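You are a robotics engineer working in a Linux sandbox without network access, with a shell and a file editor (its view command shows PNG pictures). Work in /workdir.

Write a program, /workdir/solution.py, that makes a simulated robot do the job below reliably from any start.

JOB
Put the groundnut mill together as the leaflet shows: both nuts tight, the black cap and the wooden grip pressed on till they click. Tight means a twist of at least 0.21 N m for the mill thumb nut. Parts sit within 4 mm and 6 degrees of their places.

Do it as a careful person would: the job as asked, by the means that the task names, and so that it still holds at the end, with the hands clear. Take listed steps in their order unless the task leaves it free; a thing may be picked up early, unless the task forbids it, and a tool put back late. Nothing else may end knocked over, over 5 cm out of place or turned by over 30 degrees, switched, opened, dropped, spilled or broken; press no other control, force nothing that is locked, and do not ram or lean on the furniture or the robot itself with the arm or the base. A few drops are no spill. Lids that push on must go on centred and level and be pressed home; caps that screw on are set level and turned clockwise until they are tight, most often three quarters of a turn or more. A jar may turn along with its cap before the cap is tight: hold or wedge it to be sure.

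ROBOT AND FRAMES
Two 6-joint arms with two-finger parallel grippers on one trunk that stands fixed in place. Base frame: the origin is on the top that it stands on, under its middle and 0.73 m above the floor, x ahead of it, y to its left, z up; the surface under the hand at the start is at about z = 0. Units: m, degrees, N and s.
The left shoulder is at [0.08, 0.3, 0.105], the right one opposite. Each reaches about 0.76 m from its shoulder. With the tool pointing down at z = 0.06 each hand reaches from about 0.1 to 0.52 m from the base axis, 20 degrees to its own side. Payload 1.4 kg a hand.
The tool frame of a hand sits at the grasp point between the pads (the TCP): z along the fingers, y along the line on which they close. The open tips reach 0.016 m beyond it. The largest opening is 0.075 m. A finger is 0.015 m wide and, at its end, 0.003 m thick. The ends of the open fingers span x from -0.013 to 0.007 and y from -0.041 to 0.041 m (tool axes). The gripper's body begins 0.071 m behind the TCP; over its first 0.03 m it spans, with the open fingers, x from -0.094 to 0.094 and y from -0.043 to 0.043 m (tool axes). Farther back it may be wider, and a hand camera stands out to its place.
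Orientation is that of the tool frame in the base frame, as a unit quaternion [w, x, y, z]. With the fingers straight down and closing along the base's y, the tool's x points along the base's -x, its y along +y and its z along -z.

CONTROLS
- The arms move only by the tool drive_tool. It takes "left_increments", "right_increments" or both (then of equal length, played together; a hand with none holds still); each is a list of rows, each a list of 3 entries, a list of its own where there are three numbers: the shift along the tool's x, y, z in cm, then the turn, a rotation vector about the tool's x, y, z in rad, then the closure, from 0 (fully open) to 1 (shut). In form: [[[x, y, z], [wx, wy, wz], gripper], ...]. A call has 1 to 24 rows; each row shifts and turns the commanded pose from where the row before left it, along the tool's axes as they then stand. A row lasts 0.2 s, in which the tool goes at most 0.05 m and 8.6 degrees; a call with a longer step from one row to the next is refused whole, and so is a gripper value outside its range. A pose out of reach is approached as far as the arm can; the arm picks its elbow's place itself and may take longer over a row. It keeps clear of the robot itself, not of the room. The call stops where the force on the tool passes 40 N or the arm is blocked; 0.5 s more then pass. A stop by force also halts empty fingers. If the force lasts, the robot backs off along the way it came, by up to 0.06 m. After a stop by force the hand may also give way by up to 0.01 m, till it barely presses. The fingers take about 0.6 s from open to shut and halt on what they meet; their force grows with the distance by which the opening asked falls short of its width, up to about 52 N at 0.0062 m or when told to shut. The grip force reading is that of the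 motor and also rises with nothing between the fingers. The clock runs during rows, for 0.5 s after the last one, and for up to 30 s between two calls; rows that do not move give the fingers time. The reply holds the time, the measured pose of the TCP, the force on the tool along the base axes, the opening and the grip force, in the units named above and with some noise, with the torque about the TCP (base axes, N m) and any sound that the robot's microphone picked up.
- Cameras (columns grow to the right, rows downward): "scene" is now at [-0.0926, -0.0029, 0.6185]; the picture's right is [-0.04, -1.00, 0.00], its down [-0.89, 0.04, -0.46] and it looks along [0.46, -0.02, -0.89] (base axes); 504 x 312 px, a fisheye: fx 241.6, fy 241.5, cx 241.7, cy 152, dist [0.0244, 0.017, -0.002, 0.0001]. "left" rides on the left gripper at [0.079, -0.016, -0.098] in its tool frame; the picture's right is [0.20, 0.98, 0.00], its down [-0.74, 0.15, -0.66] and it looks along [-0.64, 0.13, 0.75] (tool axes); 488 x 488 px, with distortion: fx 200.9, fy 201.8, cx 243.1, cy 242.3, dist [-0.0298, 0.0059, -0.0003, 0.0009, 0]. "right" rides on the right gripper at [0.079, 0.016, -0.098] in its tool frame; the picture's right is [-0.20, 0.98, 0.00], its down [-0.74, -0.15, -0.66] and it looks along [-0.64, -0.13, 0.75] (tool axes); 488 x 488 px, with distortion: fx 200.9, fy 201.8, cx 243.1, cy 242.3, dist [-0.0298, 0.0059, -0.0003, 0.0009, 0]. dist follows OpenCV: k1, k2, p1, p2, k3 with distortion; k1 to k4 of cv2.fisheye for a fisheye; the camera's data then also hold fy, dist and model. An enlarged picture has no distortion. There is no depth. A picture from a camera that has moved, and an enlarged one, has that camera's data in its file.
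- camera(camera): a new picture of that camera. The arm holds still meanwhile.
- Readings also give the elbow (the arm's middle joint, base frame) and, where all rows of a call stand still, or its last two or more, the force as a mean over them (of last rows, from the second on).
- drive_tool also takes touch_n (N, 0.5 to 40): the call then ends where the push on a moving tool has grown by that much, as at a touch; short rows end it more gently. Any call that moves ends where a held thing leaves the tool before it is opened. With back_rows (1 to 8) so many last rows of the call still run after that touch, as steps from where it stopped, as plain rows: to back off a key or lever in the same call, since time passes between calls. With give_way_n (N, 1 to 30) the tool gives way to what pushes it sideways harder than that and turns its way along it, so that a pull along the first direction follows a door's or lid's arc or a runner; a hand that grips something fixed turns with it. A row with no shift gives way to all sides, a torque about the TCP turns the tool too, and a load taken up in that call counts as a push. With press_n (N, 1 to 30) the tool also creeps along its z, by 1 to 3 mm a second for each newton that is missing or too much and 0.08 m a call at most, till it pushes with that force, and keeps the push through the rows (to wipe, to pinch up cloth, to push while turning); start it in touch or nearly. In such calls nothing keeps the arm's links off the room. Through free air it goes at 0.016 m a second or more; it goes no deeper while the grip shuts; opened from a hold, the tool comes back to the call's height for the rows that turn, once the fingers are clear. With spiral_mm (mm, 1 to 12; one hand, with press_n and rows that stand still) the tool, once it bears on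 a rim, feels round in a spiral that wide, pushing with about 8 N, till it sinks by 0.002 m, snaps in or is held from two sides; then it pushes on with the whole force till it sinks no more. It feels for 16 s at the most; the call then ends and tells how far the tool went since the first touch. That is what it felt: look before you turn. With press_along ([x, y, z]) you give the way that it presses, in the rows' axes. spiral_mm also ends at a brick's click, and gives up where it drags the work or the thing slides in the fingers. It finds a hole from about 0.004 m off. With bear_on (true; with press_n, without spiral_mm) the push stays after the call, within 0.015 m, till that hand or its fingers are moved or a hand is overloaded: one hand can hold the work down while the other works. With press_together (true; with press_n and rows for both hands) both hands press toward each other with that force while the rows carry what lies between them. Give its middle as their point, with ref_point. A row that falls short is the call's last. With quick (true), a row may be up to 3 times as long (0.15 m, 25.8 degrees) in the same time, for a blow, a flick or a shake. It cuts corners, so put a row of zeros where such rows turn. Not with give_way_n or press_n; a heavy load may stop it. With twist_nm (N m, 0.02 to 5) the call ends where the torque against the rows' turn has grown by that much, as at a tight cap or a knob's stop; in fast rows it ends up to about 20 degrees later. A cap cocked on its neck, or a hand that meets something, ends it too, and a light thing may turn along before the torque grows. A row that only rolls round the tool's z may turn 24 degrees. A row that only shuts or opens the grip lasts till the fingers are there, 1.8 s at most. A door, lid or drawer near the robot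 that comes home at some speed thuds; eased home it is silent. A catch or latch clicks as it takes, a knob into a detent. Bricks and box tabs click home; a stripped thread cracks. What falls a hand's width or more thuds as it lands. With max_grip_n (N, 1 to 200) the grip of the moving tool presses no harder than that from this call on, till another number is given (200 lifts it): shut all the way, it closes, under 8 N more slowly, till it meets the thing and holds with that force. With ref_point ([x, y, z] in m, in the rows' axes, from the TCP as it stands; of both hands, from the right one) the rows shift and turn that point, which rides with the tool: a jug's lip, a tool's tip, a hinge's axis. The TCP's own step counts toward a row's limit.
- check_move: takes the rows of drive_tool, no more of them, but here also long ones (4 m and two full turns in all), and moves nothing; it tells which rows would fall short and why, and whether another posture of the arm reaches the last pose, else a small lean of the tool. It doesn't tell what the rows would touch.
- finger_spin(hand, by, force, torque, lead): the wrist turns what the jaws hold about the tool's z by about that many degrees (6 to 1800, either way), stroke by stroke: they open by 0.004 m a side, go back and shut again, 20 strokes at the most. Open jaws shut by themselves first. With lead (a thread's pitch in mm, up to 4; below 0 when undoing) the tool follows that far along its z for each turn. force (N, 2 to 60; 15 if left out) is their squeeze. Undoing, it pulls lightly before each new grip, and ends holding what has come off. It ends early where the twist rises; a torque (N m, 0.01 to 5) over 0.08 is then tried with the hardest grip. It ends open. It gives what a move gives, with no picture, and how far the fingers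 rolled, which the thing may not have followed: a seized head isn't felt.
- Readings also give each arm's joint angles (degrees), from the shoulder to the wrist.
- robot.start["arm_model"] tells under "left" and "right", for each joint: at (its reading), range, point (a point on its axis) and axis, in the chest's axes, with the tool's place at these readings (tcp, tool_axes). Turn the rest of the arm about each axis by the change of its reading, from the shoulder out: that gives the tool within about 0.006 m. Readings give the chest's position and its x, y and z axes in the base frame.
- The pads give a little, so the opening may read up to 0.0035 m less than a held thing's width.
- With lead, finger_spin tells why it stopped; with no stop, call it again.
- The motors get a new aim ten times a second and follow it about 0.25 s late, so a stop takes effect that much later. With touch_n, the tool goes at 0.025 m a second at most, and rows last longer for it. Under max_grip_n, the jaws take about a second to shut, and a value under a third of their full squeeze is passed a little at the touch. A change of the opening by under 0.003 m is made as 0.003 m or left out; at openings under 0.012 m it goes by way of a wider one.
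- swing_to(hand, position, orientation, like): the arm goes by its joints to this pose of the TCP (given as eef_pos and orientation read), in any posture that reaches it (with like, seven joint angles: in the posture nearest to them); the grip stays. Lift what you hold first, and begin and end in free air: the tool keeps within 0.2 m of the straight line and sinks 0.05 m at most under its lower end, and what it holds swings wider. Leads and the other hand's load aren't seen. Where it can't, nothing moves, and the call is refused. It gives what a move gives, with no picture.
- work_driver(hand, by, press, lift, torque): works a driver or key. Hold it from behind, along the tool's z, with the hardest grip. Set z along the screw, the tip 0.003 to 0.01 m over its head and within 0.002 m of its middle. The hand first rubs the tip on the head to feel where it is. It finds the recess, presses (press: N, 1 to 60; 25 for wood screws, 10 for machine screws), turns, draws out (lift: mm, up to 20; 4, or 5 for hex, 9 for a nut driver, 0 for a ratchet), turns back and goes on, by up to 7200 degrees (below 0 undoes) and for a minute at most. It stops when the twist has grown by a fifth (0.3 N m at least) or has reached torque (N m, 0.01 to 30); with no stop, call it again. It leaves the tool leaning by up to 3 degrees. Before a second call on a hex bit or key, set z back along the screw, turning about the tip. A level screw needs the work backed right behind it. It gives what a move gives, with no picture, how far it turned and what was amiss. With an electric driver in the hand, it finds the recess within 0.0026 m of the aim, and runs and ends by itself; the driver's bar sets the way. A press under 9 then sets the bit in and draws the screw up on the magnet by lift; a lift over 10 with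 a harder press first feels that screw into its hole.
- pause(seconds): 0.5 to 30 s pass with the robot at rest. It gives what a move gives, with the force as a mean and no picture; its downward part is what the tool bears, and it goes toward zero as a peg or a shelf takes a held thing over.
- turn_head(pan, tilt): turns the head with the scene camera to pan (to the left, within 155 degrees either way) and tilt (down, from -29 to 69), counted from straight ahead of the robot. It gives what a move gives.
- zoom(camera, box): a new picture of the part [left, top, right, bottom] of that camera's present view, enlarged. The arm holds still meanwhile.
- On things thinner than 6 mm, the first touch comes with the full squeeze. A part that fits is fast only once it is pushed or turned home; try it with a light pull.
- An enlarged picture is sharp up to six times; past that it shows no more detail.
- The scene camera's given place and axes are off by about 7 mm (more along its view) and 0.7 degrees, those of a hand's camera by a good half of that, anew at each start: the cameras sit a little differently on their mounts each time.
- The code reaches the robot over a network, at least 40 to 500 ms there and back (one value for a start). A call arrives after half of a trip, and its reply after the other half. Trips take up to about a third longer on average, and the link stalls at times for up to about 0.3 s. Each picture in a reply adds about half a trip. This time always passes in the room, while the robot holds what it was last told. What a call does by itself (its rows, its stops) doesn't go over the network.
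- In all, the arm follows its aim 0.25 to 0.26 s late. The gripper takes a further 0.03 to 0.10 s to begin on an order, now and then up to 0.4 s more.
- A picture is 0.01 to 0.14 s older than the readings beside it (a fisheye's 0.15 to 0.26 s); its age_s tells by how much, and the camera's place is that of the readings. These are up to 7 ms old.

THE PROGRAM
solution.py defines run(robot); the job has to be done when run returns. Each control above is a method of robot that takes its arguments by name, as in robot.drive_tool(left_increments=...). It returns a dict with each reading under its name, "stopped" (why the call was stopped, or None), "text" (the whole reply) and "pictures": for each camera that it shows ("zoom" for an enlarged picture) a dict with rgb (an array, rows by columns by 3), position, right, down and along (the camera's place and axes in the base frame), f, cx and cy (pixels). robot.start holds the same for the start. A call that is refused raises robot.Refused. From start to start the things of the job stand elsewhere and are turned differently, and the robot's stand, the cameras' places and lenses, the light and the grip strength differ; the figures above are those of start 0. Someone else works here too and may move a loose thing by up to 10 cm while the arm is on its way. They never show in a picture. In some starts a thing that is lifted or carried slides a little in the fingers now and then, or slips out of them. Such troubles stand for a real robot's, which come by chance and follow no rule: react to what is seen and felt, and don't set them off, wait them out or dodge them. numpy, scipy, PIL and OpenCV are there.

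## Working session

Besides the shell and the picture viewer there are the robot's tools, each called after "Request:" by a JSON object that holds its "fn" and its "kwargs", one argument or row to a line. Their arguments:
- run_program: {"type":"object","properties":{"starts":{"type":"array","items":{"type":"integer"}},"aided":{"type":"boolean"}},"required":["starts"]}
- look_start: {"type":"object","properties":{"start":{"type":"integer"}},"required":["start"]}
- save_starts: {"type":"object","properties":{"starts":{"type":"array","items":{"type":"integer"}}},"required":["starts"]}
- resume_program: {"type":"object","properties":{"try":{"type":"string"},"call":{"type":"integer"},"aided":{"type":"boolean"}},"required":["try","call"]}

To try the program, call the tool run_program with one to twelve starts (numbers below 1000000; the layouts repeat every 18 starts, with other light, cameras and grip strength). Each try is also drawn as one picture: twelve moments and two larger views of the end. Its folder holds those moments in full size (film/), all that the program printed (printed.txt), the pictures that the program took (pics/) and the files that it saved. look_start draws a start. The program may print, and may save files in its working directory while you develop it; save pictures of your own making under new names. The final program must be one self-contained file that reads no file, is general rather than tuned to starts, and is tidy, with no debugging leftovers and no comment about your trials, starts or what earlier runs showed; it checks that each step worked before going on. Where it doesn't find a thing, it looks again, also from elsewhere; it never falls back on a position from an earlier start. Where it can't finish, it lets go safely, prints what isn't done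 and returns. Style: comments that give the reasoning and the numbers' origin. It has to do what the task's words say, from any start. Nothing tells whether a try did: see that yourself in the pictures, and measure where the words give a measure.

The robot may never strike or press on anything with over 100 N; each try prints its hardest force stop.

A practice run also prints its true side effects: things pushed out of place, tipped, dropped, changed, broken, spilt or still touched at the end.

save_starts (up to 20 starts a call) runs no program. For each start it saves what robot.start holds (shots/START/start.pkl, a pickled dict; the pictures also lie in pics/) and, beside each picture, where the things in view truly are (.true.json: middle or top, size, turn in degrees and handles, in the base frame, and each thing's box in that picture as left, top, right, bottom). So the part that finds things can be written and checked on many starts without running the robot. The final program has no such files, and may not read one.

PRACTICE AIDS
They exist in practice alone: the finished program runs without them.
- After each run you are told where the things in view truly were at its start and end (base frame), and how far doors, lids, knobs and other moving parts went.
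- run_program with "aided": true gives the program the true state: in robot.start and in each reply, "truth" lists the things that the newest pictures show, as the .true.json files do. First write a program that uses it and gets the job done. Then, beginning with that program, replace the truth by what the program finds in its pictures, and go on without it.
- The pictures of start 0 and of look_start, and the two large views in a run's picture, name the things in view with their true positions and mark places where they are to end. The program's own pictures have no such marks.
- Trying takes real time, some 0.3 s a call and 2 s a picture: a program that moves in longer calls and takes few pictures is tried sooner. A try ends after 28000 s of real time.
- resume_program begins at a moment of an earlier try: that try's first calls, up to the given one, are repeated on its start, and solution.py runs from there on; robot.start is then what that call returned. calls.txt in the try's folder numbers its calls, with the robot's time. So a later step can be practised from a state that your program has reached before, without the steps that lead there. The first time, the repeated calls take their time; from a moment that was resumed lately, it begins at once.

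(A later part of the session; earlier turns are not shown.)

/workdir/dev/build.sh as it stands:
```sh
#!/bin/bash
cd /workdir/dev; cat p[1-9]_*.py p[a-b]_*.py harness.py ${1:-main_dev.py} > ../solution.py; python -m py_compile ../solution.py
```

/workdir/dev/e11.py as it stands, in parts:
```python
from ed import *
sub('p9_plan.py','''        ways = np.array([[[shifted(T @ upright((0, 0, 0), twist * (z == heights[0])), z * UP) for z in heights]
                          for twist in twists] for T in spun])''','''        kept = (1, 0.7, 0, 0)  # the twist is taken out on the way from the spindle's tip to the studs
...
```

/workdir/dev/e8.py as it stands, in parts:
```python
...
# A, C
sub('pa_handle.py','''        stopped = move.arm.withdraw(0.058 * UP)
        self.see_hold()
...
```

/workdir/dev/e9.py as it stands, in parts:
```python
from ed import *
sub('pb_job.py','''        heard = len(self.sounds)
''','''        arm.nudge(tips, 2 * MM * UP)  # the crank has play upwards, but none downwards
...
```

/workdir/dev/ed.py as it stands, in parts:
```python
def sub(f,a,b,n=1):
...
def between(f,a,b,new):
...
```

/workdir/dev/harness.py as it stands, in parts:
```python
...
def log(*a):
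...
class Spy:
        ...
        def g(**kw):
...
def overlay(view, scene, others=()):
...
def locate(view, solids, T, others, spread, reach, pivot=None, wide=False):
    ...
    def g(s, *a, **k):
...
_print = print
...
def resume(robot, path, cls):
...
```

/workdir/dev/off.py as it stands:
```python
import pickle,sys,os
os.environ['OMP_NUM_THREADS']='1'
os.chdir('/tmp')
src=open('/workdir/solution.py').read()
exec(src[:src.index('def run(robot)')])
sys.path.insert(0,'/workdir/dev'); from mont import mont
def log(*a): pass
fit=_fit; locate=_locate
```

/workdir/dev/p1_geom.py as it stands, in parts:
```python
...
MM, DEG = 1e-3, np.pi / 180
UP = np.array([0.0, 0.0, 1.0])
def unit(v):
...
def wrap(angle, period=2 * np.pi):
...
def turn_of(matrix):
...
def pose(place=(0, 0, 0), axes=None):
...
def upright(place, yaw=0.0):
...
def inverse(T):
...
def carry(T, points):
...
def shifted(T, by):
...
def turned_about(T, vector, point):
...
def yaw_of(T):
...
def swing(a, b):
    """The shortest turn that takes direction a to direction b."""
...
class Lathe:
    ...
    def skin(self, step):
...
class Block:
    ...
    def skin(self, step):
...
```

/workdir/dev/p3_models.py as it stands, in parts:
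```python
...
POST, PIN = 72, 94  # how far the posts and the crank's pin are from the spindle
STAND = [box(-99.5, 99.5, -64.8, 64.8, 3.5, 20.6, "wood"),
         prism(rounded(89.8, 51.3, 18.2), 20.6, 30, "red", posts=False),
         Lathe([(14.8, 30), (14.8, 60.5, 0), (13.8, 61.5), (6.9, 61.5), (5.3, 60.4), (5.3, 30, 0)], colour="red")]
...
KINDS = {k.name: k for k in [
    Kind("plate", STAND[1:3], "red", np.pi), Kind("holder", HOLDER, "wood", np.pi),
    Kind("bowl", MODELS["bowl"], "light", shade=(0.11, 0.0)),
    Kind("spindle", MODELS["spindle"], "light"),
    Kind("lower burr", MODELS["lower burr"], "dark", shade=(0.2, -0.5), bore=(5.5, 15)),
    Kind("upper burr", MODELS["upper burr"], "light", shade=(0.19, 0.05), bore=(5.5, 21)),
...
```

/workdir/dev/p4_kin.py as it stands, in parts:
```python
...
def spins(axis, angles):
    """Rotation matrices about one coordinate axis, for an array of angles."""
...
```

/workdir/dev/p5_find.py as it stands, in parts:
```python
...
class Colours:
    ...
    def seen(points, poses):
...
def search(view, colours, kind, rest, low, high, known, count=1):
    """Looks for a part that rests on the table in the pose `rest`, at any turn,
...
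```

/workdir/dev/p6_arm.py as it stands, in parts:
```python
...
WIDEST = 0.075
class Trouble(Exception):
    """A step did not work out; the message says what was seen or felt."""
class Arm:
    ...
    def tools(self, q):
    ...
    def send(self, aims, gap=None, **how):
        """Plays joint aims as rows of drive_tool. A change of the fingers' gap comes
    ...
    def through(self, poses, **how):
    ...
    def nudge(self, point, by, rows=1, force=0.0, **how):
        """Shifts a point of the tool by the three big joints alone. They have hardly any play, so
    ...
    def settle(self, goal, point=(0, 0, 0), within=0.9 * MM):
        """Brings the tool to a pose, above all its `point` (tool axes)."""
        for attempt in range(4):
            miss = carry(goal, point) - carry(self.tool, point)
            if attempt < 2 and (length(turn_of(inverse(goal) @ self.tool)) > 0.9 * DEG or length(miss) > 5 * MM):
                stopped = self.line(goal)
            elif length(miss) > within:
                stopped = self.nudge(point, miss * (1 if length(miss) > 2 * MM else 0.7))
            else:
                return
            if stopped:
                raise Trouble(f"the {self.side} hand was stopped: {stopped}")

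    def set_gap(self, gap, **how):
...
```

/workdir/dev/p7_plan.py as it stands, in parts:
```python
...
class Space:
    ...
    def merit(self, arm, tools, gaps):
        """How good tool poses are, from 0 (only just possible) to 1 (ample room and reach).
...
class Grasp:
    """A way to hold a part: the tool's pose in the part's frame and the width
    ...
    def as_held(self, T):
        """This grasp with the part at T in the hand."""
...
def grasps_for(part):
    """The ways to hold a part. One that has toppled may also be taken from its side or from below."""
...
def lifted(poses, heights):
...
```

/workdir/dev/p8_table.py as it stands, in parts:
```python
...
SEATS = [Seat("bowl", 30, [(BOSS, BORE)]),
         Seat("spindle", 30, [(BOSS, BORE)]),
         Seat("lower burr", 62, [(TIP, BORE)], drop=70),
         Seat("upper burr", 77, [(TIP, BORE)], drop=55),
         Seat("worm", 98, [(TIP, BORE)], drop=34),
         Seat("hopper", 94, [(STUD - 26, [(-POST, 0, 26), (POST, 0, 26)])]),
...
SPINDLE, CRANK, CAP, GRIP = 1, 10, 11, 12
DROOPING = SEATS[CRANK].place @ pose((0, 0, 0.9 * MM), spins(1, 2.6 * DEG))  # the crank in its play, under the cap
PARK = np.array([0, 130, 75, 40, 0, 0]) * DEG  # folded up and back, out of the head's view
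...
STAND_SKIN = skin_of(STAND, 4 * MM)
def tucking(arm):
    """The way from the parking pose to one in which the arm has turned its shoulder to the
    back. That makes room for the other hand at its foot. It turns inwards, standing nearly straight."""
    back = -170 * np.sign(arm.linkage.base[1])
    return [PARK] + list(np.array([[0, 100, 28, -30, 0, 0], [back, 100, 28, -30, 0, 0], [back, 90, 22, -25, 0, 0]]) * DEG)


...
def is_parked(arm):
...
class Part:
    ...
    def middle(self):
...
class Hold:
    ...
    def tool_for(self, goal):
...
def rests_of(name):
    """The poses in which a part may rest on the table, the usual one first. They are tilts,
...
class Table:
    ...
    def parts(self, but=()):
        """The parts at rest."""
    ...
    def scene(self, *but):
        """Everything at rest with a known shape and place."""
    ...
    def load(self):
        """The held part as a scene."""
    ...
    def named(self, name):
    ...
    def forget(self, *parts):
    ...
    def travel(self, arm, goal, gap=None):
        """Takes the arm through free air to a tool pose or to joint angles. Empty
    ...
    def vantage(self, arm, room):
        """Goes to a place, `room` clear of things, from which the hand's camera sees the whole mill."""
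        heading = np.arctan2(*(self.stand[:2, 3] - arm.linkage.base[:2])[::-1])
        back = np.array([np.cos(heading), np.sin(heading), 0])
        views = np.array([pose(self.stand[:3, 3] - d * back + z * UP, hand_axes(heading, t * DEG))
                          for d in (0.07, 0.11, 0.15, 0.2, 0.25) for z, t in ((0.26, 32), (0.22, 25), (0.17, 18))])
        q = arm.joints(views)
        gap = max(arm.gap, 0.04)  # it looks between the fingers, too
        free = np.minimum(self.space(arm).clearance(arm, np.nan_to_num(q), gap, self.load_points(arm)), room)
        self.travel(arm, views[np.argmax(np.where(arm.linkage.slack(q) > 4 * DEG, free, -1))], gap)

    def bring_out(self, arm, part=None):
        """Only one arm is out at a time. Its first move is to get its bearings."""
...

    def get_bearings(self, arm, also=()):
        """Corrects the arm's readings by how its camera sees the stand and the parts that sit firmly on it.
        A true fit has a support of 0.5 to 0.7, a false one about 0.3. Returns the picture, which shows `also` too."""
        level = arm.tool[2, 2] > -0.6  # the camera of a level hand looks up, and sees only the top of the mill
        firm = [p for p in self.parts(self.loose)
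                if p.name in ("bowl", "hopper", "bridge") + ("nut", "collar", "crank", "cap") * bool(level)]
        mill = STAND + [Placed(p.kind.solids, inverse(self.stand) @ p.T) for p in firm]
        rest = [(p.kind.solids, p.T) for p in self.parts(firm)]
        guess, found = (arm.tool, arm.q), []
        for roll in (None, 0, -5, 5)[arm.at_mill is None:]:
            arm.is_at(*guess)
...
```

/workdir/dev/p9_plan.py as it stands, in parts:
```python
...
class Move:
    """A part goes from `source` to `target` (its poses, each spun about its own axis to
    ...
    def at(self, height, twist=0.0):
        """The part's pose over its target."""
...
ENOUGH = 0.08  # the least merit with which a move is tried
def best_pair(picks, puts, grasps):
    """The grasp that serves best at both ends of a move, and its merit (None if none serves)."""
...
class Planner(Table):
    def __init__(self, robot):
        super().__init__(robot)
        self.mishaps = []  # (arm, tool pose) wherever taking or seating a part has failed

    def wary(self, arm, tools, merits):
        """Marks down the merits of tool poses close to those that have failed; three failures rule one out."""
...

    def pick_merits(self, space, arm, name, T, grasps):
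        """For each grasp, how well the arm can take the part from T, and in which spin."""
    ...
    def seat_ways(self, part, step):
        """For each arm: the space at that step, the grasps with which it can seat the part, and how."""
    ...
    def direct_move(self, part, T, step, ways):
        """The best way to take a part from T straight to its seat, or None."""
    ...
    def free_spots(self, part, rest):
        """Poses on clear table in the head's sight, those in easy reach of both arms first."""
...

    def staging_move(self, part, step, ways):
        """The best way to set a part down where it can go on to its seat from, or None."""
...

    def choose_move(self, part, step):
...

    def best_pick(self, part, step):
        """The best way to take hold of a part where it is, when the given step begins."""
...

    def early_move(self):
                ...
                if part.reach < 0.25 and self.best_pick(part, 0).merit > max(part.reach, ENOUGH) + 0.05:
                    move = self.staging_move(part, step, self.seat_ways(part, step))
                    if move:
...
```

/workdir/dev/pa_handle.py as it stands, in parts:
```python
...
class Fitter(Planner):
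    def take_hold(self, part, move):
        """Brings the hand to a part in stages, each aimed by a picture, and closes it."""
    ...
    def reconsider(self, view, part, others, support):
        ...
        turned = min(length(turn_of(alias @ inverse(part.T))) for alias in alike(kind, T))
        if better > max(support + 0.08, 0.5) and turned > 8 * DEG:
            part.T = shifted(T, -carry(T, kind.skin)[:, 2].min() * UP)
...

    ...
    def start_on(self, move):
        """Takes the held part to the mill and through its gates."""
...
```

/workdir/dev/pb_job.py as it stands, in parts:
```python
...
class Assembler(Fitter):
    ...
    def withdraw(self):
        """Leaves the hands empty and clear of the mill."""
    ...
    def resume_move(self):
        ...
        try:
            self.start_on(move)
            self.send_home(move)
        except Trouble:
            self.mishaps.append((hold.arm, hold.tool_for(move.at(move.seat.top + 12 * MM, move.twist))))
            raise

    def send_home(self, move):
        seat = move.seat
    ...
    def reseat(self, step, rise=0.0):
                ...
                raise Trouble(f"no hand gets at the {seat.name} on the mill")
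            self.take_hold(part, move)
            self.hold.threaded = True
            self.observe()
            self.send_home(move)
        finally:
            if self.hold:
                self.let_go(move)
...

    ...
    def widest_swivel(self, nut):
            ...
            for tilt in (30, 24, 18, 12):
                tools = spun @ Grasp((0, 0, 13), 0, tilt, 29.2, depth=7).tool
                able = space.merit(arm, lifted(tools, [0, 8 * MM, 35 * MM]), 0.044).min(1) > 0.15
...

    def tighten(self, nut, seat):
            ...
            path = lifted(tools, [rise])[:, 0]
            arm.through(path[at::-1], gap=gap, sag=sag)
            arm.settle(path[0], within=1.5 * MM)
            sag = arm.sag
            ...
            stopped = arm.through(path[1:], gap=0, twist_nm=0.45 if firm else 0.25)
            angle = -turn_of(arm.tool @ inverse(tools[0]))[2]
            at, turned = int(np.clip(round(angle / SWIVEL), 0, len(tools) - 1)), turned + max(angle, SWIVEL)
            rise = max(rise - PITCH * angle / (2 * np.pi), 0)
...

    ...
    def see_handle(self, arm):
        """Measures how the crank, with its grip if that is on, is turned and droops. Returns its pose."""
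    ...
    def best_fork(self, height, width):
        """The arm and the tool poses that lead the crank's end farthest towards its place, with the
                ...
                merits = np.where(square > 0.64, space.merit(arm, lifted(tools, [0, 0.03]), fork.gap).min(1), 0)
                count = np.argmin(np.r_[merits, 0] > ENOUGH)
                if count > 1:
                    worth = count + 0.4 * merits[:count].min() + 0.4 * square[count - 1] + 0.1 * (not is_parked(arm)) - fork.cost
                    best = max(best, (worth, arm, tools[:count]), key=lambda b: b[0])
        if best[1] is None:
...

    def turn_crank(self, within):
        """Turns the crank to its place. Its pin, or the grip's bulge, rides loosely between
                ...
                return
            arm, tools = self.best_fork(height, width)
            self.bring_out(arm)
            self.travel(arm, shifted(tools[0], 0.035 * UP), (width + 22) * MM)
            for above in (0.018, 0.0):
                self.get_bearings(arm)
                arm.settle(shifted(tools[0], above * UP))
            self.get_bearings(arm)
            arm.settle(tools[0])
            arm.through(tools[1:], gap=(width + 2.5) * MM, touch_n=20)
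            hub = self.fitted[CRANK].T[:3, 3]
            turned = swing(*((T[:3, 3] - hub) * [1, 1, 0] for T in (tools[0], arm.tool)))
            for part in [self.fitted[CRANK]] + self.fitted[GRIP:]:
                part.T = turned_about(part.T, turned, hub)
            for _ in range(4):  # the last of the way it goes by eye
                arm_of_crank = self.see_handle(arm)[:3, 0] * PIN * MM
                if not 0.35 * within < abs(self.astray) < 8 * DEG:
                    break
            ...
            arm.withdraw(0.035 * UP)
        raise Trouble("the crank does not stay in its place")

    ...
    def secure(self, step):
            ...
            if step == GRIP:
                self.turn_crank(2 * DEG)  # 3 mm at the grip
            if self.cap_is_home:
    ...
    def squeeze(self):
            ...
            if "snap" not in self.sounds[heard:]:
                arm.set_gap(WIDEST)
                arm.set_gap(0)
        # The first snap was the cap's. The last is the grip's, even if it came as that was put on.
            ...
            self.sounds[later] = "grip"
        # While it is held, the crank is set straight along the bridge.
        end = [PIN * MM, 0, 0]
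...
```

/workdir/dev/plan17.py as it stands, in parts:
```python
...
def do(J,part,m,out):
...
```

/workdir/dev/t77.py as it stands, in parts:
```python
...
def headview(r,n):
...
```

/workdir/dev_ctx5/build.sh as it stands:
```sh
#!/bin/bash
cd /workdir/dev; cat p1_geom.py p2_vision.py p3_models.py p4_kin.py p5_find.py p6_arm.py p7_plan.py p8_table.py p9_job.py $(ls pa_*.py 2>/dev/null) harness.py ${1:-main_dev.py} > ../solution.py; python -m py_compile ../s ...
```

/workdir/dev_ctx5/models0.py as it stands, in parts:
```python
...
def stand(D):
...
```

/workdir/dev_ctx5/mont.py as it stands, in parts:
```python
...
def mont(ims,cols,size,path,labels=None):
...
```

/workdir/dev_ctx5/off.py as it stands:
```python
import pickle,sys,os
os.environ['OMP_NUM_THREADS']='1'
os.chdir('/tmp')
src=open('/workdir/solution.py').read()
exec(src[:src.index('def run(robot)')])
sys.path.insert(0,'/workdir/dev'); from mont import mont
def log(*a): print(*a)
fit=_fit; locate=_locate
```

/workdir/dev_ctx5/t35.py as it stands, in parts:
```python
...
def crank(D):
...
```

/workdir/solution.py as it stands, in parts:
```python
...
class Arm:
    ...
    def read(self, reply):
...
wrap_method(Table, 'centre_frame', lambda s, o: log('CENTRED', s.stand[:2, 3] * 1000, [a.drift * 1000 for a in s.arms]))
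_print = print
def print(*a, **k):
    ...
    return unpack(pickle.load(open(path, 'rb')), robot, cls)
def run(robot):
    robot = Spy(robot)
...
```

```bash
cd /workdir/dev; cat ed.py; cat > e12.py <<'E'
from ed import *
# 1 tucking away from the shoulder's singular line
sub('p8_table.py','''    back. That makes room for the other hand at its foot. It turns inwards, standing nearly straight."""
    back = -170 * np.sign(arm.linkage.base[1])
    return [PARK] + list(np.array([[0, 100, 28, -30, 0, 0], [back, 100, 28, -30, 0, 0], [back, 90, 22, -25, 0, 0]]) * DEG)''',
'''    back. That makes room for the other hand at its foot. It turns inwards, standing tall, but with the
    wrist 0.1 m off the shoulder's axis: any nearer, and that joint's friction reads as a great force."""
    back = -170 * np.sign(arm.linkage.base[1])
    return [PARK] + list(np.array([[0, 100, 44, -50, 0, 0], [back, 100, 44, -50, 0, 0], [back, 92, 30, -35, 0, 0]]) * DEG)''')
# 2 settle gives up when the wrist is bent
sub('p6_arm.py','''        for attempt in range(4):
            miss = carry(goal, point)''','''        for attempt in range(4):
            if np.abs(self.aim - self.q)[3:5].max() > 4.5 * DEG:  # some 5 N bend the wrist so; more would shove the mill
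                self.send([self.q + np.clip(self.aim - self.q, -self.SAG, self.SAG)])
                raise Trouble(f"the {self.side} hand has caught on something")
            miss = carry(goal, point)''')
# 3 nuts: higher over the bridge, and check the bite
sub('pb_job.py','''                tools = spun @ Grasp((0, 0, 13), 0, tilt, 29.2, depth=7).tool''','''                tools = spun @ Grasp((0, 0, 13), 0, tilt, 29.2, depth=10).tool  # the tips pass 4 mm over the bridge''')
sub('pb_job.py','''            arm.through(path[at::-1], gap=gap, sag=sag)
''','''            arm.through([*lifted(path[at:0:-1], [2 * MM])[:, 0], path[0]], gap=gap, sag=sag)
''')
sub('pb_job.py','''            angle = -turn_of(arm.tool @ inverse(tools[0]))[2]
''','''            if arm.opening < 0.024:
                raise Trouble("the fingers have missed the nut")
            angle = -turn_of(arm.tool @ inverse(tools[0]))[2]
''')
# 4 vantage from farther off
sub('p8_table.py','for d in (0.07, 0.11, 0.15, 0.2, 0.25) for z, t in','for d in (0.07, 0.11, 0.15, 0.2, 0.25, 0.31) for z, t in')
sub('pa_handle.py','if better > max(support + 0.08, 0.5) and','if better > max(support + 0.08, 0.44) and')
E
python e12.py; cat > t85.py <<'E'
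# which forks exist, and how much of the stand their camera sees
from vw import *
import glob
class Fake:
    def __init__(s,n): s.start=pickle.load(open(f'/workdir/shots/{n}/start.pkl','rb'))
for r in sorted(glob.glob('/workdir/runs/041_*/state_12.pkl')):
    J=resume(Fake(0),r,Assembler); crank=J.fitted[CRANK]; out=[]
    for height,width in ((32,8),(57,28.4)):
      for ast in (0,40,-40,90,-90):
        crank.T=J.stand@upright((0,0,0),ast*DEG)@DROOPING
        end=carry(crank.T,[PIN*MM,0,height*MM]); res=[]
        for arm in J.arms:
            space=J.space(arm,[crank]); best=0;any_=0
            for heading,tilt in np.ndindex(24,5):
                fork = Grasp((0, 0, 0), 15 * heading, 22 + 8 * tilt, width, floor=-12)
                tool=shifted(fork.tool,end)
                if abs(np.cos(yaw_of(crank.T)-15*heading*DEG))<0.64: continue
                if space.merit(arm,lifted(tool[None],[0,0.03]),fork.gap).min()>ENOUGH:
                    pts=carry(inverse(tool@arm.mount)@J.stand,STAND_SKIN); best=max(best,np.mean(unit(pts)[:,2]>np.cos(50*DEG))); any_=1
            res.append('%.2f'%best if any_ else '-')
        out.append(f"{ast}:"+'/'.join(res))
    _print(r[14:25],np.round(J.stand[:2,3]*1000),' '.join(out))
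E
./build.sh; python t85.py
```

```text
def sub(f,a,b,n=1):
    s=open(f).read(); assert s.count(a)>=1,(f,a[:60]); open(f,'w').write(s.replace(a,b,n))
def between(f,a,b,new):
    s=open(f).read(); i=s.index(a); j=s.index(b,i) if b else len(s); open(f,'w').write(s[:i]+new+s[j:])Traceback (most recent call last):
  File "/workdir/dev/t85.py", line 22, in <module>
    _print(r[14:25],np.round(J.stand[:2,3]*1000),' '.join(out))
    ^^^^^^
NameError: name '_print' is not defined. Did you mean: 'print'?
```

```bash
cd /workdir/dev; grep -n "def run" ../solution.py; python - <<'E'
import re
s=open('/workdir/solution.py').read()
print(s.index('def run(robot)'), s.index('_print = print'))
E
cat vw.py | head -3; sed -i 's/^from vw import \*/exec(open("\/workdir\/dev\/vw.py").read())/' t85.py; python t85.py
```

```text
2742:def run(robot):
149658 147409
exec(open('/workdir/dev/off.py').read())
def load(run):
    import glob
041_start21 [406. 119.] 0:0.14/0.89 40:0.03/- -40:0.87/0.97 90:0.00/- -90:1.00/0.86 0:0.09/0.71 40:0.01/- -40:0.53/0.94 90:0.00/- -90:1.00/0.77
041_start26 [407.  67.] 0:0.17/0.94 40:0.02/- -40:0.94/1.00 90:0.00/0.00 -90:1.00/0.99 0:0.04/0.86 40:0.01/- -40:0.70/0.95 90:0.00/- -90:1.00/0.85
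041_start28 [403. 268.] 0:0.27/- 40:0.15/- -40:1.00/0.83 90:0.05/- -90:1.00/- 0:0.11/- 40:0.02/- -40:1.00/- 90:0.01/- -90:1.00/-
041_start34 [408. 265.] 0:0.84/- 40:0.06/- -40:1.00/0.73 90:0.07/- -90:1.00/- 0:0.13/- 40:0.01/- -40:1.00/- 90:0.01/- -90:1.00/-
041_start36 [356.  17.] 0:0.16/0.99 40:0.03/0.67 -40:0.59/1.00 90:0.00/0.00 -90:1.00/1.00 0:0.03/0.96 40:0.01/0.38 -40:0.04/1.00 90:0.00/0.00 -90:0.99/0.98
041_start43 [411.  68.] 0:0.18/0.94 40:0.03/- -40:0.81/1.00 90:0.00/0.00 -90:1.00/1.00 0:0.04/0.88 40:0.01/- -40:0.72/0.96 90:0.00/- -90:1.00/0.86
041_start47 [395.  16.] 0:0.08/0.98 40:0.03/0.01 -40:0.81/1.00 90:0.00/0.00 -90:1.00/1.00 0:0.04/0.92 40:0.01/0.00 -40:0.47/1.00 90:0.00/0.00 -90:1.00/0.98
041_start48 [409.  70.] 0:0.15/0.95 40:0.02/- -40:0.77/1.00 90:0.00/0.00 -90:1.00/0.97 0:0.03/0.88 40:0.01/- -40:0.67/0.96 90:0.00/- -90:0.99/0.86
041_start50 [411. 269.] 0:0.24/- 40:0.18/- -40:1.00/0.77 90:0.03/- -90:1.00/- 0:0.08/- 40:0.01/- -40:0.93/- 90:0.00/- -90:1.00/-
```

```bash
cd /workdir/dev; cat > t86.py <<'E'
exec(open("/workdir/dev/t77.py").read().split("if __name__")[0])
import re
class Fake:
    def __init__(s,n): s.start=pickle.load(open(f'/workdir/shots/{n}/start.pkl','rb'))
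ims=[]
for r in sorted(glob.glob('/workdir/runs/041_*')):
    if not os.path.exists(r+'/state_12.pkl'): continue
    J=resume(Fake(0),r+'/state_12.pkl',Assembler); crank=J.fitted[CRANK]
    L=open(r+'/log.txt').read(); n11=int(re.search(r'\[(\d+)\] #### saved 11',L)[1]); n12=int(re.search(r'\[(\d+)\] #### saved 12',L)[1])
    out=[]
    for f in sorted(glob.glob(r+'/head*.pkl')):
        n=int(f[-8:-4])
        if n<n11: continue
        v=headview(r,n); tr={t['name']:t for t in pickle.load(open(f,'rb'))['truth']}
        if v.width>900 or 'mill crank' not in tr: continue
        y=tr['mill crank']['yaw']-tr['mill stand']['yaw']
        if tr['mill crank']['centre'][2]<0.2: continue
        start=J.stand@upright((0,0,0),(y+2)*DEG)@DROOPING
        T,s=locate(v,crank.kind.solids,start,J.scene(crank),(1*MM,np.array([1,1,3])*DEG),6*MM,np.zeros(3))
        crank.T=T; out.append(f"{'c' if n<n12 else 'g'}{y:.0f}:{wrap(J.astray-y*DEG)/DEG:+.1f}({s:.2f})")
        if len(out) in (1,5): ims.append(overlay(v,[(crank.kind.solids,T)],J.scene(crank)))
    _print(r[-7:],' '.join(out))
mont(ims[:12],4,330,'/tmp/m.png',['']*12)
E
python t86.py
```

```text
start21 c252:+2.5(0.48) c252:+1.8(0.45) g0:+0.1(0.64) g0:+0.2(0.61) g0:+0.2(0.57)
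start26 c22:+1.1(0.69) c22:+1.0(0.68) c22:+1.0(0.69) c22:+1.2(0.67) c22:+1.1(0.68) c22:+1.1(0.67) c22:+1.1(0.67) c22:+1.0(0.68) g-1:+7.4(0.12) g-1:+6.3(0.13) g0:+7.1(0.13)
start28 c-74:+0.8(0.69) c-74:+0.6(0.70) g0:+0.6(0.33) g0:+0.6(0.31) g0:-0.8(0.27)
start34 c271:+2.0(0.14) c271:+2.4(0.15) c271:+2.4(0.15) c271:+2.2(0.13) c271:+2.4(0.14) c271:+2.8(0.14) c271:+2.0(0.14) c271:+2.7(0.15) c271:+2.7(0.14) c271:+2.1(0.14) c271:+2.1(0.14) c271:+2.0(0.14) c271:+2.1(0.14) c271:+2.6(0.14) c271:+2.6(0.15) c271:+2.8(0.16) c271:+2.5(0.15) c271:+2.2(0.15) c271:+2.2(0.15) c271:+2.7(0.16) c271:+2.2(0.16) c271:+2.0(0.14) c271:+2.2(0.16) g0:+0.6(0.19) g0:+3.6(0.16) g0:+4.4(0.20) g0:+3.6(0.19) g1:+2.5(0.17) g1:-0.2(0.18) g0:+0.3(0.20) g0:+3.7(0.17) g0:+3.6(0.19) g0:+4.0(0.19) g0:+0.2(0.20) g0:+0.6(0.18) g0:+0.6(0.16) g1:-0.2(0.15) g1:+2.9(0.17) g1:-1.0(0.20) g1:+2.8(0.16) g1:+2.6(0.18) g1:+2.8(0.18) g1:-3.4(0.20) g0:+0.2(0.15) g1:+2.8(0.14) g1:+3.0(0.15) g1:-1.2(0.19) g1:-0.5(0.20) g2:-2.1(0.16)
start36 c220:+1.6(0.58) c220:+1.6(0.58) g1:+5.7(0.11) g1:+4.9(0.12) g1:-5.8(0.11) g1:+0.0(0.13) g1:-3.5(0.12) g1:+5.9(0.18)
start43 c28:+1.4(0.63) c28:+1.4(0.63) c27:+2.3(0.62) g-1:+0.4(0.55) g-1:+1.6(0.56) g-1:+1.1(0.55) g-1:+0.4(0.52)
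start47 c48:+1.0(0.46) c48:+1.1(0.47) c48:+0.6(0.43) c48:+1.1(0.43) c49:+0.5(0.44) g-2:+1.5(0.54) g-2:+0.5(0.52) g0:+0.9(0.52)
start48 c29:+2.0(0.67) c29:+2.0(0.66) c29:+2.0(0.66) c29:+1.8(0.66) g-2:+1.4(0.63) g-2:+1.5(0.60) g-2:+2.0(0.58) g-2:+2.4(0.58)
start50 c-76:+0.1(0.69) c-76:+0.1(0.69) c-76:+0.1(0.70) g0:-1.0(0.58) g0:-1.4(0.54) g0:-2.4(0.55)
```

View /tmp/m.png

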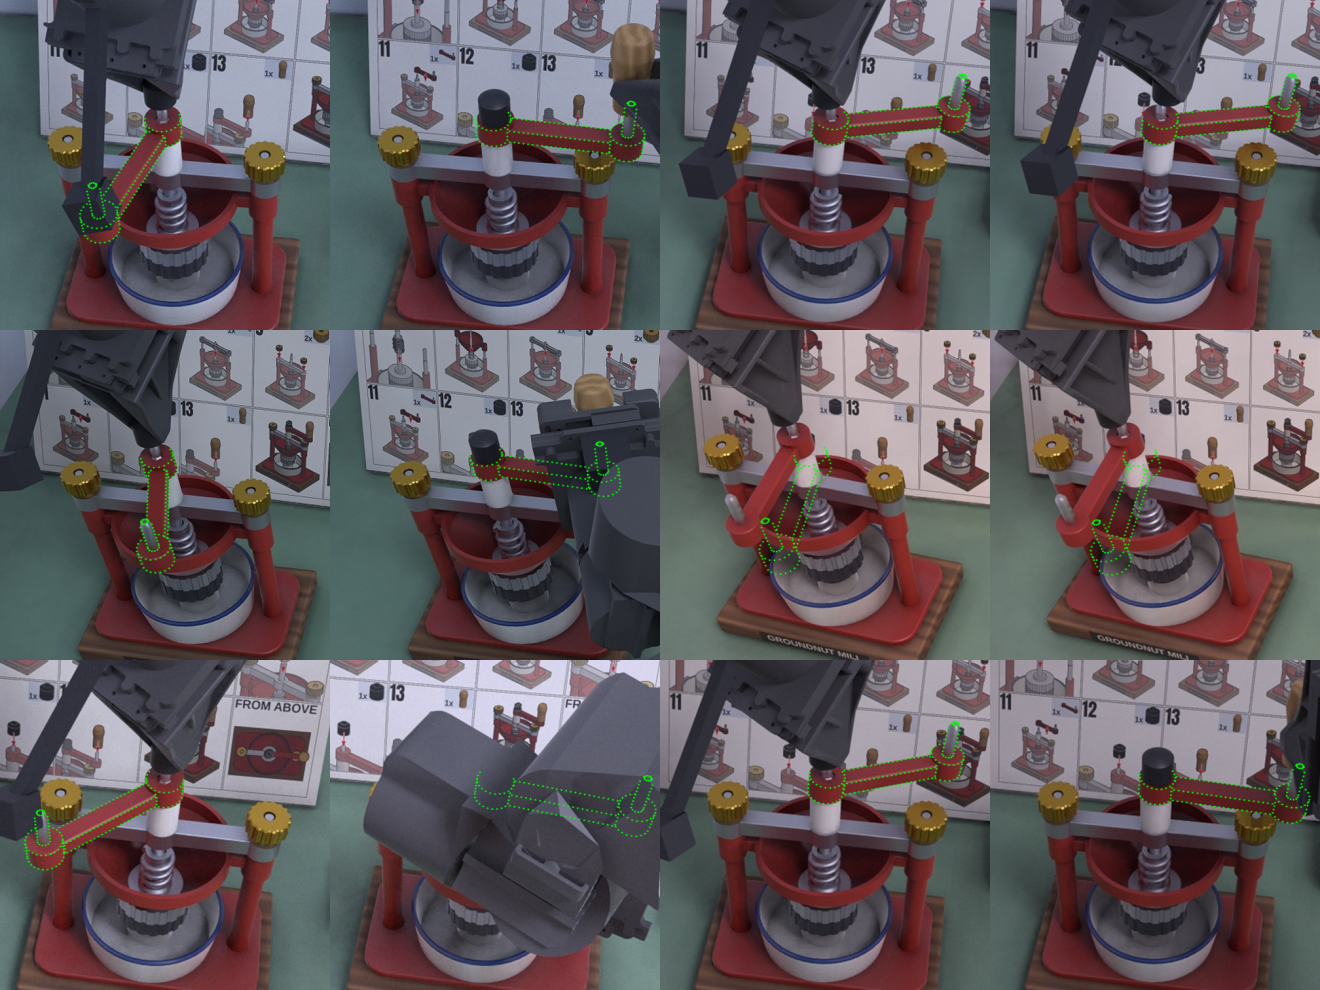

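```bash
cd /workdir/dev; cat > t87.py <<'E'
exec(open("/workdir/dev/vw.py").read())
import re,glob,collections
R=collections.defaultdict(list)
for run in ('041_start21','041_start26','041_start28','041_start36','041_start50','041_start48','041_start43','041_start47'):
    L=open(glob.glob(f'/workdir/runs/{run}/log.txt')[0]).read()
    saves=[int(n) for n in re.findall(r'\[(\d+)\] #### saved',L)]; seen=set()
    for d in load(run):
        if d['who']=='get_bearings' and d['n'] not in seen:
            seen.add(d['n'])
            pts=carry(inverse(d['eye']),carry(d['P'],STAND_SKIN))
            fr=np.mean(unit(pts)[:,2]>np.cos(50*DEG)); lev=d['arm'][2][2,2]>-0.6
            R[(sum(s<d['n'] for s in saves),bool(lev))].append(fr)
for k in sorted(R): _print(SEATS[min(k[0],12)].name,k[1],len(R[k]),np.percentile(R[k],[0,10,50,90,100]))
E
python t87.py
```

```text
bowl False 61 [0.92 0.94 0.96 0.98 1.  ]
spindle False 54 [0.34 0.44 0.63 0.94 0.99]
lower burr False 46 [0.5  0.55 0.69 0.95 0.97]
upper burr False 49 [0.36 0.54 0.71 0.95 0.97]
worm False 57 [0.14 0.49 0.68 0.94 0.97]
hopper False 53 [0.11 0.47 0.67 0.95 0.98]
bridge False 89 [0.39 0.47 0.63 0.85 0.98]
nut False 87 [0.19 0.37 0.91 0.96 0.99]
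nut True 1 [0.1 0.1 0.1 0.1 0.1]
nut False 90 [0.33 0.39 0.87 0.97 1.  ]
collar False 56 [0.15 0.25 0.53 0.93 0.96]
crank False 54 [0.22 0.28 0.64 0.95 0.98]
cap False 53 [0.2  0.32 0.53 0.93 0.97]
grip False 141 [0.01 0.01 0.91 0.99 1.  ]
grip True 190 [0.   0.01 0.3  0.69 1.  ]
```

```bash
cd /workdir/dev; cat > e13.py <<'E'
from ed import *
between('p8_table.py','        level = arm.tool[2, 2] > -0.6','        mill = STAND + [Placed','''        # From a level hand, or one over the crank, little but the top of the mill shows.
        top = arm.tool[2, 2] > -0.6 or self.stand_in_view(arm, arm.tool) < 0.12
        firm = [p for p in self.parts(self.loose)
                if p.name in ("bowl", "hopper", "bridge") + ("nut", "collar", "crank", "cap", "grip") * bool(top)]
''')
sub('p8_table.py','''    def get_bearings(self, arm, also=()):''','''    def stand_in_view(self, arm, tool):
        """The share of the stand that lies within the 100 degrees of the hand's camera."""
        return np.mean(unit(carry(inverse(tool @ arm.mount) @ self.stand, STAND_SKIN))[:, 2] > np.cos(50 * DEG))

    def get_bearings(self, arm, also=()):''')
sub('pb_job.py','''                count = np.argmin(np.r_[merits, 0] > ENOUGH)
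                if count > 1:
                    worth = count + 0.4 * merits[:count].min() + 0.4 * square[count - 1] + 0.1 * (not is_parked(arm)) - fork.cost
                    best''','''                merits[0] = self.wary(arm, tools[0], merits[0])
                count = np.argmin(np.r_[merits, 0] > ENOUGH)
                if count > 1:
                    worth = count - fork.cost + 0.1 * (not is_parked(arm)) + 0.4 * (
                        merits[:count].min() + square[count - 1] + self.stand_in_view(arm, tools[0]))
                    best''')
between('pb_job.py','''            arm, tools = self.best_fork(height, width)
''','''        raise Trouble("the crank does not stay''','''            arm, tools = self.best_fork(height, width)
            with self.noting_mishap(arm, tools[0]):
                self.bring_out(arm)
                self.travel(arm, shifted(tools[0], 0.035 * UP), (width + 22) * MM)
                for above in (0.018, 0.0, 0.0):
                    self.get_bearings(arm)
                    arm.settle(shifted(tools[0], above * UP))
            if not arm.through(tools[1:], gap=(width + 2.5) * MM, touch_n=20):
                arm.settle(tools[-1])  # the crank's friction bends the wrist by some millimetres
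            hub = self.fitted[CRANK].T[:3, 3]
            turned = swing(*((T[:3, 3] - hub) * [1, 1, 0] for T in (tools[0], arm.tool)))
            for part in [self.fitted[CRANK]] + self.fitted[GRIP:]:
                part.T = turned_about(part.T, turned, hub)
            arm.set_gap((width + 22) * MM)
            arm.withdraw(0.035 * UP)
''')
sub('pb_job.py','self.turn_crank(2 * DEG)  # 3 mm at the grip','self.turn_crank(2.4 * DEG)  # 4 mm at the grip')
between('pb_job.py','''        # While it is held, the crank is set straight''','''        arm.set_gap(WIDEST)
        arm.nudge(tips, -1.5''','''        for attempt in range(3):  # while it is held, the crank is set straight along the bridge
            along = self.see_handle(arm)[:3, 0] * PIN * MM
            if abs(self.astray) < 0.7 * DEG:
                break
            arm.nudge(tips, self.astray * np.cross(along, UP), 2)
''')
sub('p9_plan.py','''    def wary(self''','''    @contextlib.contextmanager
    def noting_mishap(self, arm, tool):
        try:
            yield
        except Trouble:
            self.mishaps.append((arm, tool))
            raise

    def wary(self''')
sub('p9_plan.py','wherever taking or seating a part has failed','wherever taking, seating or turning a part has failed')
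sub('pa_handle.py','''        try:
            self.take_hold(part, move)
        except Trouble:
            self.mishaps.append((move.arm, move.source @ move.grasp.start))
            raise
''','''        with self.noting_mishap(move.arm, move.source @ move.grasp.start):
            self.take_hold(part, move)
''')
sub('pb_job.py','''        try:
            self.start_on(move)
            self.send_home(move)
        except Trouble:
            self.mishaps.append((hold.arm, hold.tool_for(move.at(move.seat.top + 12 * MM, move.twist))))
            raise
''','''        with self.noting_mishap(hold.arm, hold.tool_for(move.at(move.seat.top + 12 * MM, move.twist))):
            self.start_on(move)
            self.send_home(move)
''')
E
python e13.py; ./build.sh
cat > chain.py <<'E'
# offline: can every way in which a dropped part may lie be brought to its seat?
exec(open('/workdir/dev/plan17.py').read().split("if __name__")[0])
RUNS=sorted(glob.glob('/workdir/runs/041_*'))
def case(a):
    step,ri,seed=a; rng=np.random.default_rng([step,ri,seed]); name=SEATS[step].name
    while True:
        r=RUNS[rng.integers(len(RUNS))]
        if os.path.exists(f'{r}/state_{step}.pkl') and '34' not in r[-2:]:
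            J=resume(Fake(0),f'{r}/state_{step}.pkl',Assembler)
            if J.named(name): break
    for arm in J.arms: arm.q=PARK.copy()
    part=J.named(name)[0]; others=cKDTree(np.vstack([carry(J.stand,STAND_SKIN),J.clutter]+[carry(p.T,p.kind.skin) for p in J.parts([part])]))
    rest=rests_of(name)[ri]; mid=part.middle
    for k in range(500):
        T=upright(mid*[1,1,0]+np.r_[rng.normal(0,0.035,2),0],rng.uniform(0,6.3))@shifted(rest,-carry(rest,part.kind.middle)*[1,1,0])
        P=carry(T,part.kind.skin)
        if others.query(P)[0].min()>0.003 and not any(np.all(np.abs(P[:,:2]-a.linkage.base[:2])<[0.055,0.125],1).any() for a in J.arms): break
    part.T=T; out=[]; t0=time.process_time(); J.daring=0; tries=0; at=np.round(part.middle[:2]*1000)
    try:
        while len(J.fitted)==step:
            try: m=J.choose_move(part,step)
            except Trouble:
                out.append('DARING'); tries+=1
                if tries>2: raise
                continue
            out.append('%s%.2f'%(m.arm.side[0],m.merit)+('' if m.seat else '>%.0f'%(np.arccos(m.target[2,2])/DEG))); o=[]; do(J,part,m,o); out+=[x for x in o if '!!' in x]
    except Trouble as e: out.append('FAIL')
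    _print(name,'%.0f'%(np.arccos(rest[2,2])/DEG),seed,r[-2:],at,'gap %.0f'%(others.query(P)[0].min()/MM),'cpu %.0f'%(time.process_time()-t0),' '.join(out),flush=True)
if __name__=='__main__':
    names=sys.argv[2:]
    jobs=[(s,ri,k) for s in (1,3,4,5,7,9,11,12) for ri in range(1,min(len(rests_of(SEATS[s].name)),2 if s==5 else 9)) for k in range(int(sys.argv[1])) if not names or SEATS[s].name in names]
    mp.Pool(2).map(case,jobs,1)
E
timeout 560 python chain.py 4
```

```text
spindle 90 1 48 [ 606. -108.] gap 7 cpu 3 DARING DARING DARING FAIL
spindle 90 0 43 [ 489. -137.] gap 5 cpu 4 r0.50>90 r0.43
spindle 90 3 53 [ 525. -156.] gap 3 cpu 4 DARING DARING DARING FAIL
upper burr 90 0 53 [ 304. -245.] gap 34 cpu 1 r0.71
spindle 90 2 53 [ 477. -139.] gap 7 cpu 8 r-0.18>90 l0.15
upper burr 90 1 48 [ 236. -207.] gap 70 cpu 8 r0.77>90 r0.72
upper burr 90 2 48 [212. -83.] gap 40 cpu 8 l0.56>90 r0.06
upper burr 90 3 47 [ 233. -278.] gap 53 cpu 8 r0.75>90 r0.73
upper burr 180 0 50 [293. -70.] gap 7 cpu 20 l-0.13>90 r0.61>90 l0.43
upper burr 180 1 47 [ 216. -306.] gap 26 cpu 82 DARING DARING DARING FAIL
upper burr 180 3 48 [ 239. -154.] gap 58 cpu 10 r-0.09>90 r0.06
worm 90 0 36 [ 401. -276.] gap 27 cpu 8 r0.03>90 l0.02
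worm 90 1 53 [ 133. -144.] gap 69 cpu 6 l0.50>90 l0.57
upper burr 180 2 36 [ 168. -195.] gap 78 cpu 94 DARING DARING DARING FAIL
worm 90 2 36 [ 440. -269.] gap 15 cpu 7 r0.33>90 r0.28
hopper 49 0 26 [183. 228.] gap 124 cpu 2 r1.13>0 l0.80
worm 90 3 53 [ 118. -104.] gap 51 cpu 5 l0.60>90 l0.57
hopper 49 2 36 [271. 263.] gap 67 cpu 1 r0.55
hopper 49 1 50 [252. 558.] gap 133 cpu 2 l0.95>0 l0.65
hopper 49 3 43 [231. 301.] gap 120 cpu 1 l0.81
nut 90 1 21 [ 488. -148.] gap 11 cpu 4 r0.41>90 r0.29
nut 90 0 50 [427.  99.] gap 51 cpu 5 l0.69>90 l0.71
nut 90 2 47 [ 384. -333.] gap 10 cpu 1 DARING DARING DARING FAIL
nut 45 0 28 [513. 127.] gap 47 cpu 1 l0.41
nut 45 1 28 [479. 136.] gap 20 cpu 1 l0.41
nut 90 3 43 [ 624. -257.] gap 77 cpu 6 DARING r0.14>90 r0.87
nut 45 3 28 [535.  87.] gap 6 cpu 1 l0.53
nut 45 2 53 [ 570. -158.] gap 20 cpu 4 r0.11
nut 180 0 48 [ 600. -195.] gap 39 cpu 28 DARING DARING DARING FAIL
nut 180 1 48 [ 632. -196.] gap 28 cpu 28 DARING DARING DARING FAIL
nut 180 2 43 [ 617. -214.] gap 37 cpu 36 DARING DARING DARING FAIL
nut 180 3 21 [ 570. -159.] gap 29 cpu 37 DARING DARING DARING FAIL
collar 90 1 50 [526. 185.] gap 11 cpu 2 DARING DARING DARING FAIL
collar 90 0 28 [163.  58.] gap 54 cpu 5 l0.49>90 l0.30
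collar 90 2 43 [ 421. -110.] gap 60 cpu 4 r0.32>90 r0.46
collar 90 3 26 [ 389. -276.] gap 11 cpu 4 r0.57>90 r0.50
cap 90 0 28 [224.   5.] gap 96 cpu 5 l0.76>90 l0.54
cap 90 1 50 [319. 102.] gap 59 cpu 5 l0.64>90 l0.61
cap 90 2 28 [163. -29.] gap 92 cpu 5 r0.78>90 l0.54
cap 90 3 26 [ 262. -243.] gap 52 cpu 4 r0.85>90 r0.66
cap 180 0 26 [ 306. -242.] gap 53 cpu 50 DARING DARING DARING FAIL
cap 180 1 36 [ 275. -145.] gap 54 cpu 61 DARING DARING DARING FAIL
cap 180 2 21 [ 342. -228.] gap 15 cpu 56 DARING DARING DARING FAIL
grip 0 0 47 [242. -28.] gap 77 cpu 2 r0.95
cap 180 3 21 [ 403. -165.] gap 60 cpu 56 DARING DARING DARING FAIL
grip 0 2 36 [ 626. -280.] gap 107 cpu 1 r0.96
grip 0 1 28 [ 43. 117.] gap 71 cpu 18 r0.31>87 l0.85
grip 0 3 50 [ 636. -129.] gap 73 cpu 15 r0.30>87 r0.83
```

```bash
cd /workdir/dev; cat > e14.py <<'E'
from ed import *
between('p9_plan.py','    def staging_move(self','    def best_pick(self','''    def staging_move(self, part, rests, onward=lambda T: 1.0):
        """The best way to set a part down in one of some rests, or None. `onward`
        tells the merit with which it can go on from a pose, or None if it cannot."""
        grasps, starts, best = np.array(grasps_for(part)), [], None
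        for arm in self.arms:
            space = self.space(arm, [part])
            picks, sources = self.pick_merits(space, arm, part.name, part.T, grasps)
            able = np.argsort(-picks + [g.cost for g in grasps])[:min(np.sum(picks > ENOUGH), 40)]
            if len(able):
                starts.append((arm, space, grasps[able], picks[able], sources[able]))
        for tried, T in enumerate(T for rest in rests for T in self.free_spots(part, rest)):
            if not starts or best and best.merit > 0.9 - 0.01 * tried:
                break
            later = onward(T)
            for arm, space, some, picks, sources in starts * (later is not None):
                puts, targets = self.pick_merits(space, arm, part.name, T, [g.as_held(inverse(g.tool)) for g in some])
                i, merit = best_pair(picks, puts, some)
                if merit is not None:
                    merit = min(merit, later) + 0.2 * (merit + later)
                    if best is None or merit > best.merit:
                        best = Move(merit, arm, some[i], sources[i], targets[i])
        return best

    def detour(self, part, step, ways):
        """The best way to set a part down where it can go on to its seat from, or None.
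        A toppled part may have to be turned on its side for that, or round on it."""
        return self.staging_move(part, rests_of(part.name)[part.name == "spindle":1 + part.toppled],
                                 lambda T: getattr(self.direct_move(part, T, step, ways), "merit", None))

    def choose_move(self, part, step):
        ways = self.seat_ways(part, step)
        direct = self.direct_move(part, part.T, step, ways)
        if direct and (direct.merit > 0.3 or part.staged):
            return direct
        staging = part.staged < 6 and self.detour(part, step, ways)
        if part.toppled and part.staged < 6 and not direct:
            # It takes more moves yet: first it comes onto its side, or at least into easy reach.
            for rest in rests_of(part.name)[1], shifted(part.T, -part.middle * [1, 1, 0]):
                staging = staging or self.staging_move(part, [rest])
        if staging and (direct is None or staging.merit > direct.merit + 0.35):
            return staging
        if direct is None:
            if self.daring > 0.25:  # it may have been seen wrongly
                self.forget(part)
            self.daring = min(self.daring + 0.15, 0.3)
            raise Trouble(f"no arm can bring the {part.name} from where it lies")
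        return direct

''')
sub('p9_plan.py','move = self.staging_move(part, step, self.seat_ways(part, step))','move = self.detour(part, step, self.seat_ways(part, step))')
E
python e14.py; ./build.sh; timeout 570 python chain.py 4 nut cap "upper burr" | grep -v " 45 "
```

```text
upper burr 90 0 53 [ 304. -245.] gap 34 cpu 1 r0.71
upper burr 90 1 48 [ 236. -207.] gap 70 cpu 10 r0.77>90 r0.72
upper burr 90 2 48 [212. -83.] gap 40 cpu 10 l0.56>90 r0.06
upper burr 90 3 47 [ 233. -278.] gap 53 cpu 10 r0.75>90 r0.73
upper burr 180 0 50 [293. -70.] gap 7 cpu 26 l-0.13>90 r0.61>90 l0.43
upper burr 180 1 47 [ 216. -306.] gap 26 cpu 48 l-0.27>90 r0.81>90 r0.60
upper burr 180 3 48 [ 239. -154.] gap 58 cpu 13 r-0.09>90 r0.06
nut 90 0 50 [427.  99.] gap 51 cpu 7 l0.69>90 l0.71
nut 90 1 21 [ 488. -148.] gap 11 cpu 6 r0.41>90 r0.29
upper burr 180 2 36 [ 168. -195.] gap 78 cpu 58 l-0.01>90 l0.28>90 r0.35
nut 90 2 47 [ 384. -333.] gap 10 cpu 5 DARING DARING DARING FAIL
nut 90 3 43 [ 624. -257.] gap 77 cpu 8 DARING r0.14>90 r0.87
nut 180 0 48 [ 600. -195.] gap 39 cpu 189 DARING r-0.23>180 l-0.01>180 l-0.01>180 l-0.01>180 l-0.01>180 l-0.01>180 DARING DARING FAIL
nut 180 1 48 [ 632. -196.] gap 28 cpu 188 DARING r-0.27>180 r-0.01>180 r-0.01>180 r-0.01>180 r-0.01>180 r-0.01>180 DARING DARING FAIL
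nut 180 2 43 [ 617. -214.] gap 37 cpu 249 DARING r-0.22>180 r-0.01>180 r-0.01>180 r-0.01>180 r-0.01>180 r-0.01>180 DARING DARING FAIL
nut 180 3 21 [ 570. -159.] gap 29 cpu 249 DARING r-0.22>180 r-0.01>180 r-0.01>180 r-0.01>180 r-0.01>180 r-0.01>180 DARING DARING FAIL
cap 90 0 28 [224.   5.] gap 96 cpu 7 l0.76>90 l0.54
cap 90 1 50 [319. 102.] gap 59 cpu 6 l0.64>90 l0.61
cap 90 2 28 [163. -29.] gap 92 cpu 6 r0.78>90 l0.54
cap 90 3 26 [ 262. -243.] gap 52 cpu 6 r0.85>90 r0.66
```

```bash
cd /workdir/dev; cat > t88.py <<'E'
exec(open('/workdir/dev/plan17.py').read().split("if __name__")[0])
J=resume(Fake(0),'/workdir/runs/041_start53/state_8.pkl',Assembler)
for arm in J.arms: arm.q=PARK.copy()
for name in ('nut','cap'):
  part=J.named(name)[0] if J.named(name) else Part(name,np.eye(4))
  if part not in J.loose: J.loose.append(part)
  gr=np.array(grasps_for(Part(name,rests_of(name)[-1])))
  tl=[round(np.arctan2(g.tool[0,2],-g.tool[2,2])/DEG) for g in gr]
  for tilt in (180,110,105,100,90):
    R=spins(1,tilt*DEG); rest=pose(-(KINDS[name].skin@R[2]).min()*UP,R); best=np.full(len(gr),-9.)
    for spot in ((0.2,-0.2),(0.26,-0.22),(0.32,-0.28),(0.2,-0.1)):
      for yaw in np.arange(0,360,30)[:1 if tilt==180 else None]:
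        T=upright((*spot,0),yaw*DEG)@rest; a=J.arms[1]
        best=np.maximum(best,J.pick_merits(J.space(a,[part]),a,name,T,gr)[0])
    _print(name,tilt,{t:round(b,2) for t,b in zip(tl,best) if b>-0.5 and abs(t)>100})
E
python t88.py
```

```text
nut 180 {133: np.float64(-0.38), 140: np.float64(-0.21), 160: np.float64(0.26), -110: np.float64(-0.31), -126: np.float64(-0.06), -133: np.float64(0.02), -140: np.float64(0.05), -160: np.float64(0.34)}
nut 110 {102: np.float64(0.99), 114: np.float64(0.99), 126: np.float64(0.99), 133: np.float64(0.99), 140: np.float64(0.94), 160: np.float64(0.52), -110: np.float64(0.99), -126: np.float64(0.89), -133: np.float64(0.88), -140: np.float64(0.89), -160: np.float64(-0.06)}
nut 105 {102: np.float64(0.99), 114: np.float64(0.99), 126: np.float64(0.99), 133: np.float64(0.99), 140: np.float64(0.87), 160: np.float64(-0.07), -110: np.float64(0.95), -126: np.float64(0.87), -133: np.float64(0.88), -140: np.float64(0.89), -160: np.float64(-0.11)}
nut 100 {102: np.float64(0.99), 114: np.float64(0.99), 126: np.float64(0.99), 133: np.float64(0.88), 140: np.float64(0.85), 160: np.float64(-0.04), -110: np.float64(0.91), -126: np.float64(0.88), -133: np.float64(0.89), -140: np.float64(-0.15), -160: np.float64(-0.24)}
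nut 90 {102: np.float64(0.99), 114: np.float64(0.99), 126: np.float64(0.87), 133: np.float64(0.82), 140: np.float64(0.45), 160: np.float64(-0.04), -110: np.float64(0.87), -126: np.float64(0.42), -133: np.float64(-0.14), -140: np.float64(-0.1), -160: np.float64(-0.23)}
cap 180 {133: np.float64(-0.38), 140: np.float64(-0.21), 160: np.float64(0.92), -110: np.float64(-0.31), -126: np.float64(-0.06), -133: np.float64(0.62), -140: np.float64(0.83), -160: np.float64(0.99)}
cap 110 {102: np.float64(0.99), 114: np.float64(0.99), 126: np.float64(0.99), 133: np.float64(0.99), 140: np.float64(0.94), 160: np.float64(0.17), -110: np.float64(0.99), -126: np.float64(0.91), -133: np.float64(0.88), -140: np.float64(0.89), -160: np.float64(-0.1)}
cap 105 {102: np.float64(0.99), 114: np.float64(0.99), 126: np.float64(0.99), 133: np.float64(0.95), 140: np.float64(0.88), 160: np.float64(-0.11), -110: np.float64(0.99), -126: np.float64(0.87), -133: np.float64(0.88), -140: np.float64(0.5), -160: np.float64(-0.14)}
cap 100 {102: np.float64(0.99), 114: np.float64(0.99), 126: np.float64(0.99), 133: np.float64(0.89), 140: np.float64(0.82), 160: np.float64(-0.05), -110: np.float64(0.91), -126: np.float64(0.88), -133: np.float64(0.89), -140: np.float64(-0.08), -160: np.float64(-0.27)}
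cap 90 {102: np.float64(0.99), 114: np.float64(0.99), 126: np.float64(0.87), 133: np.float64(0.76), 140: np.float64(0.09), 160: np.float64(-0.04), -110: np.float64(0.87), -126: np.float64(0.06), -133: np.float64(-0.23), -140: np.float64(-0.1), -160: np.float64(-0.26)}
```

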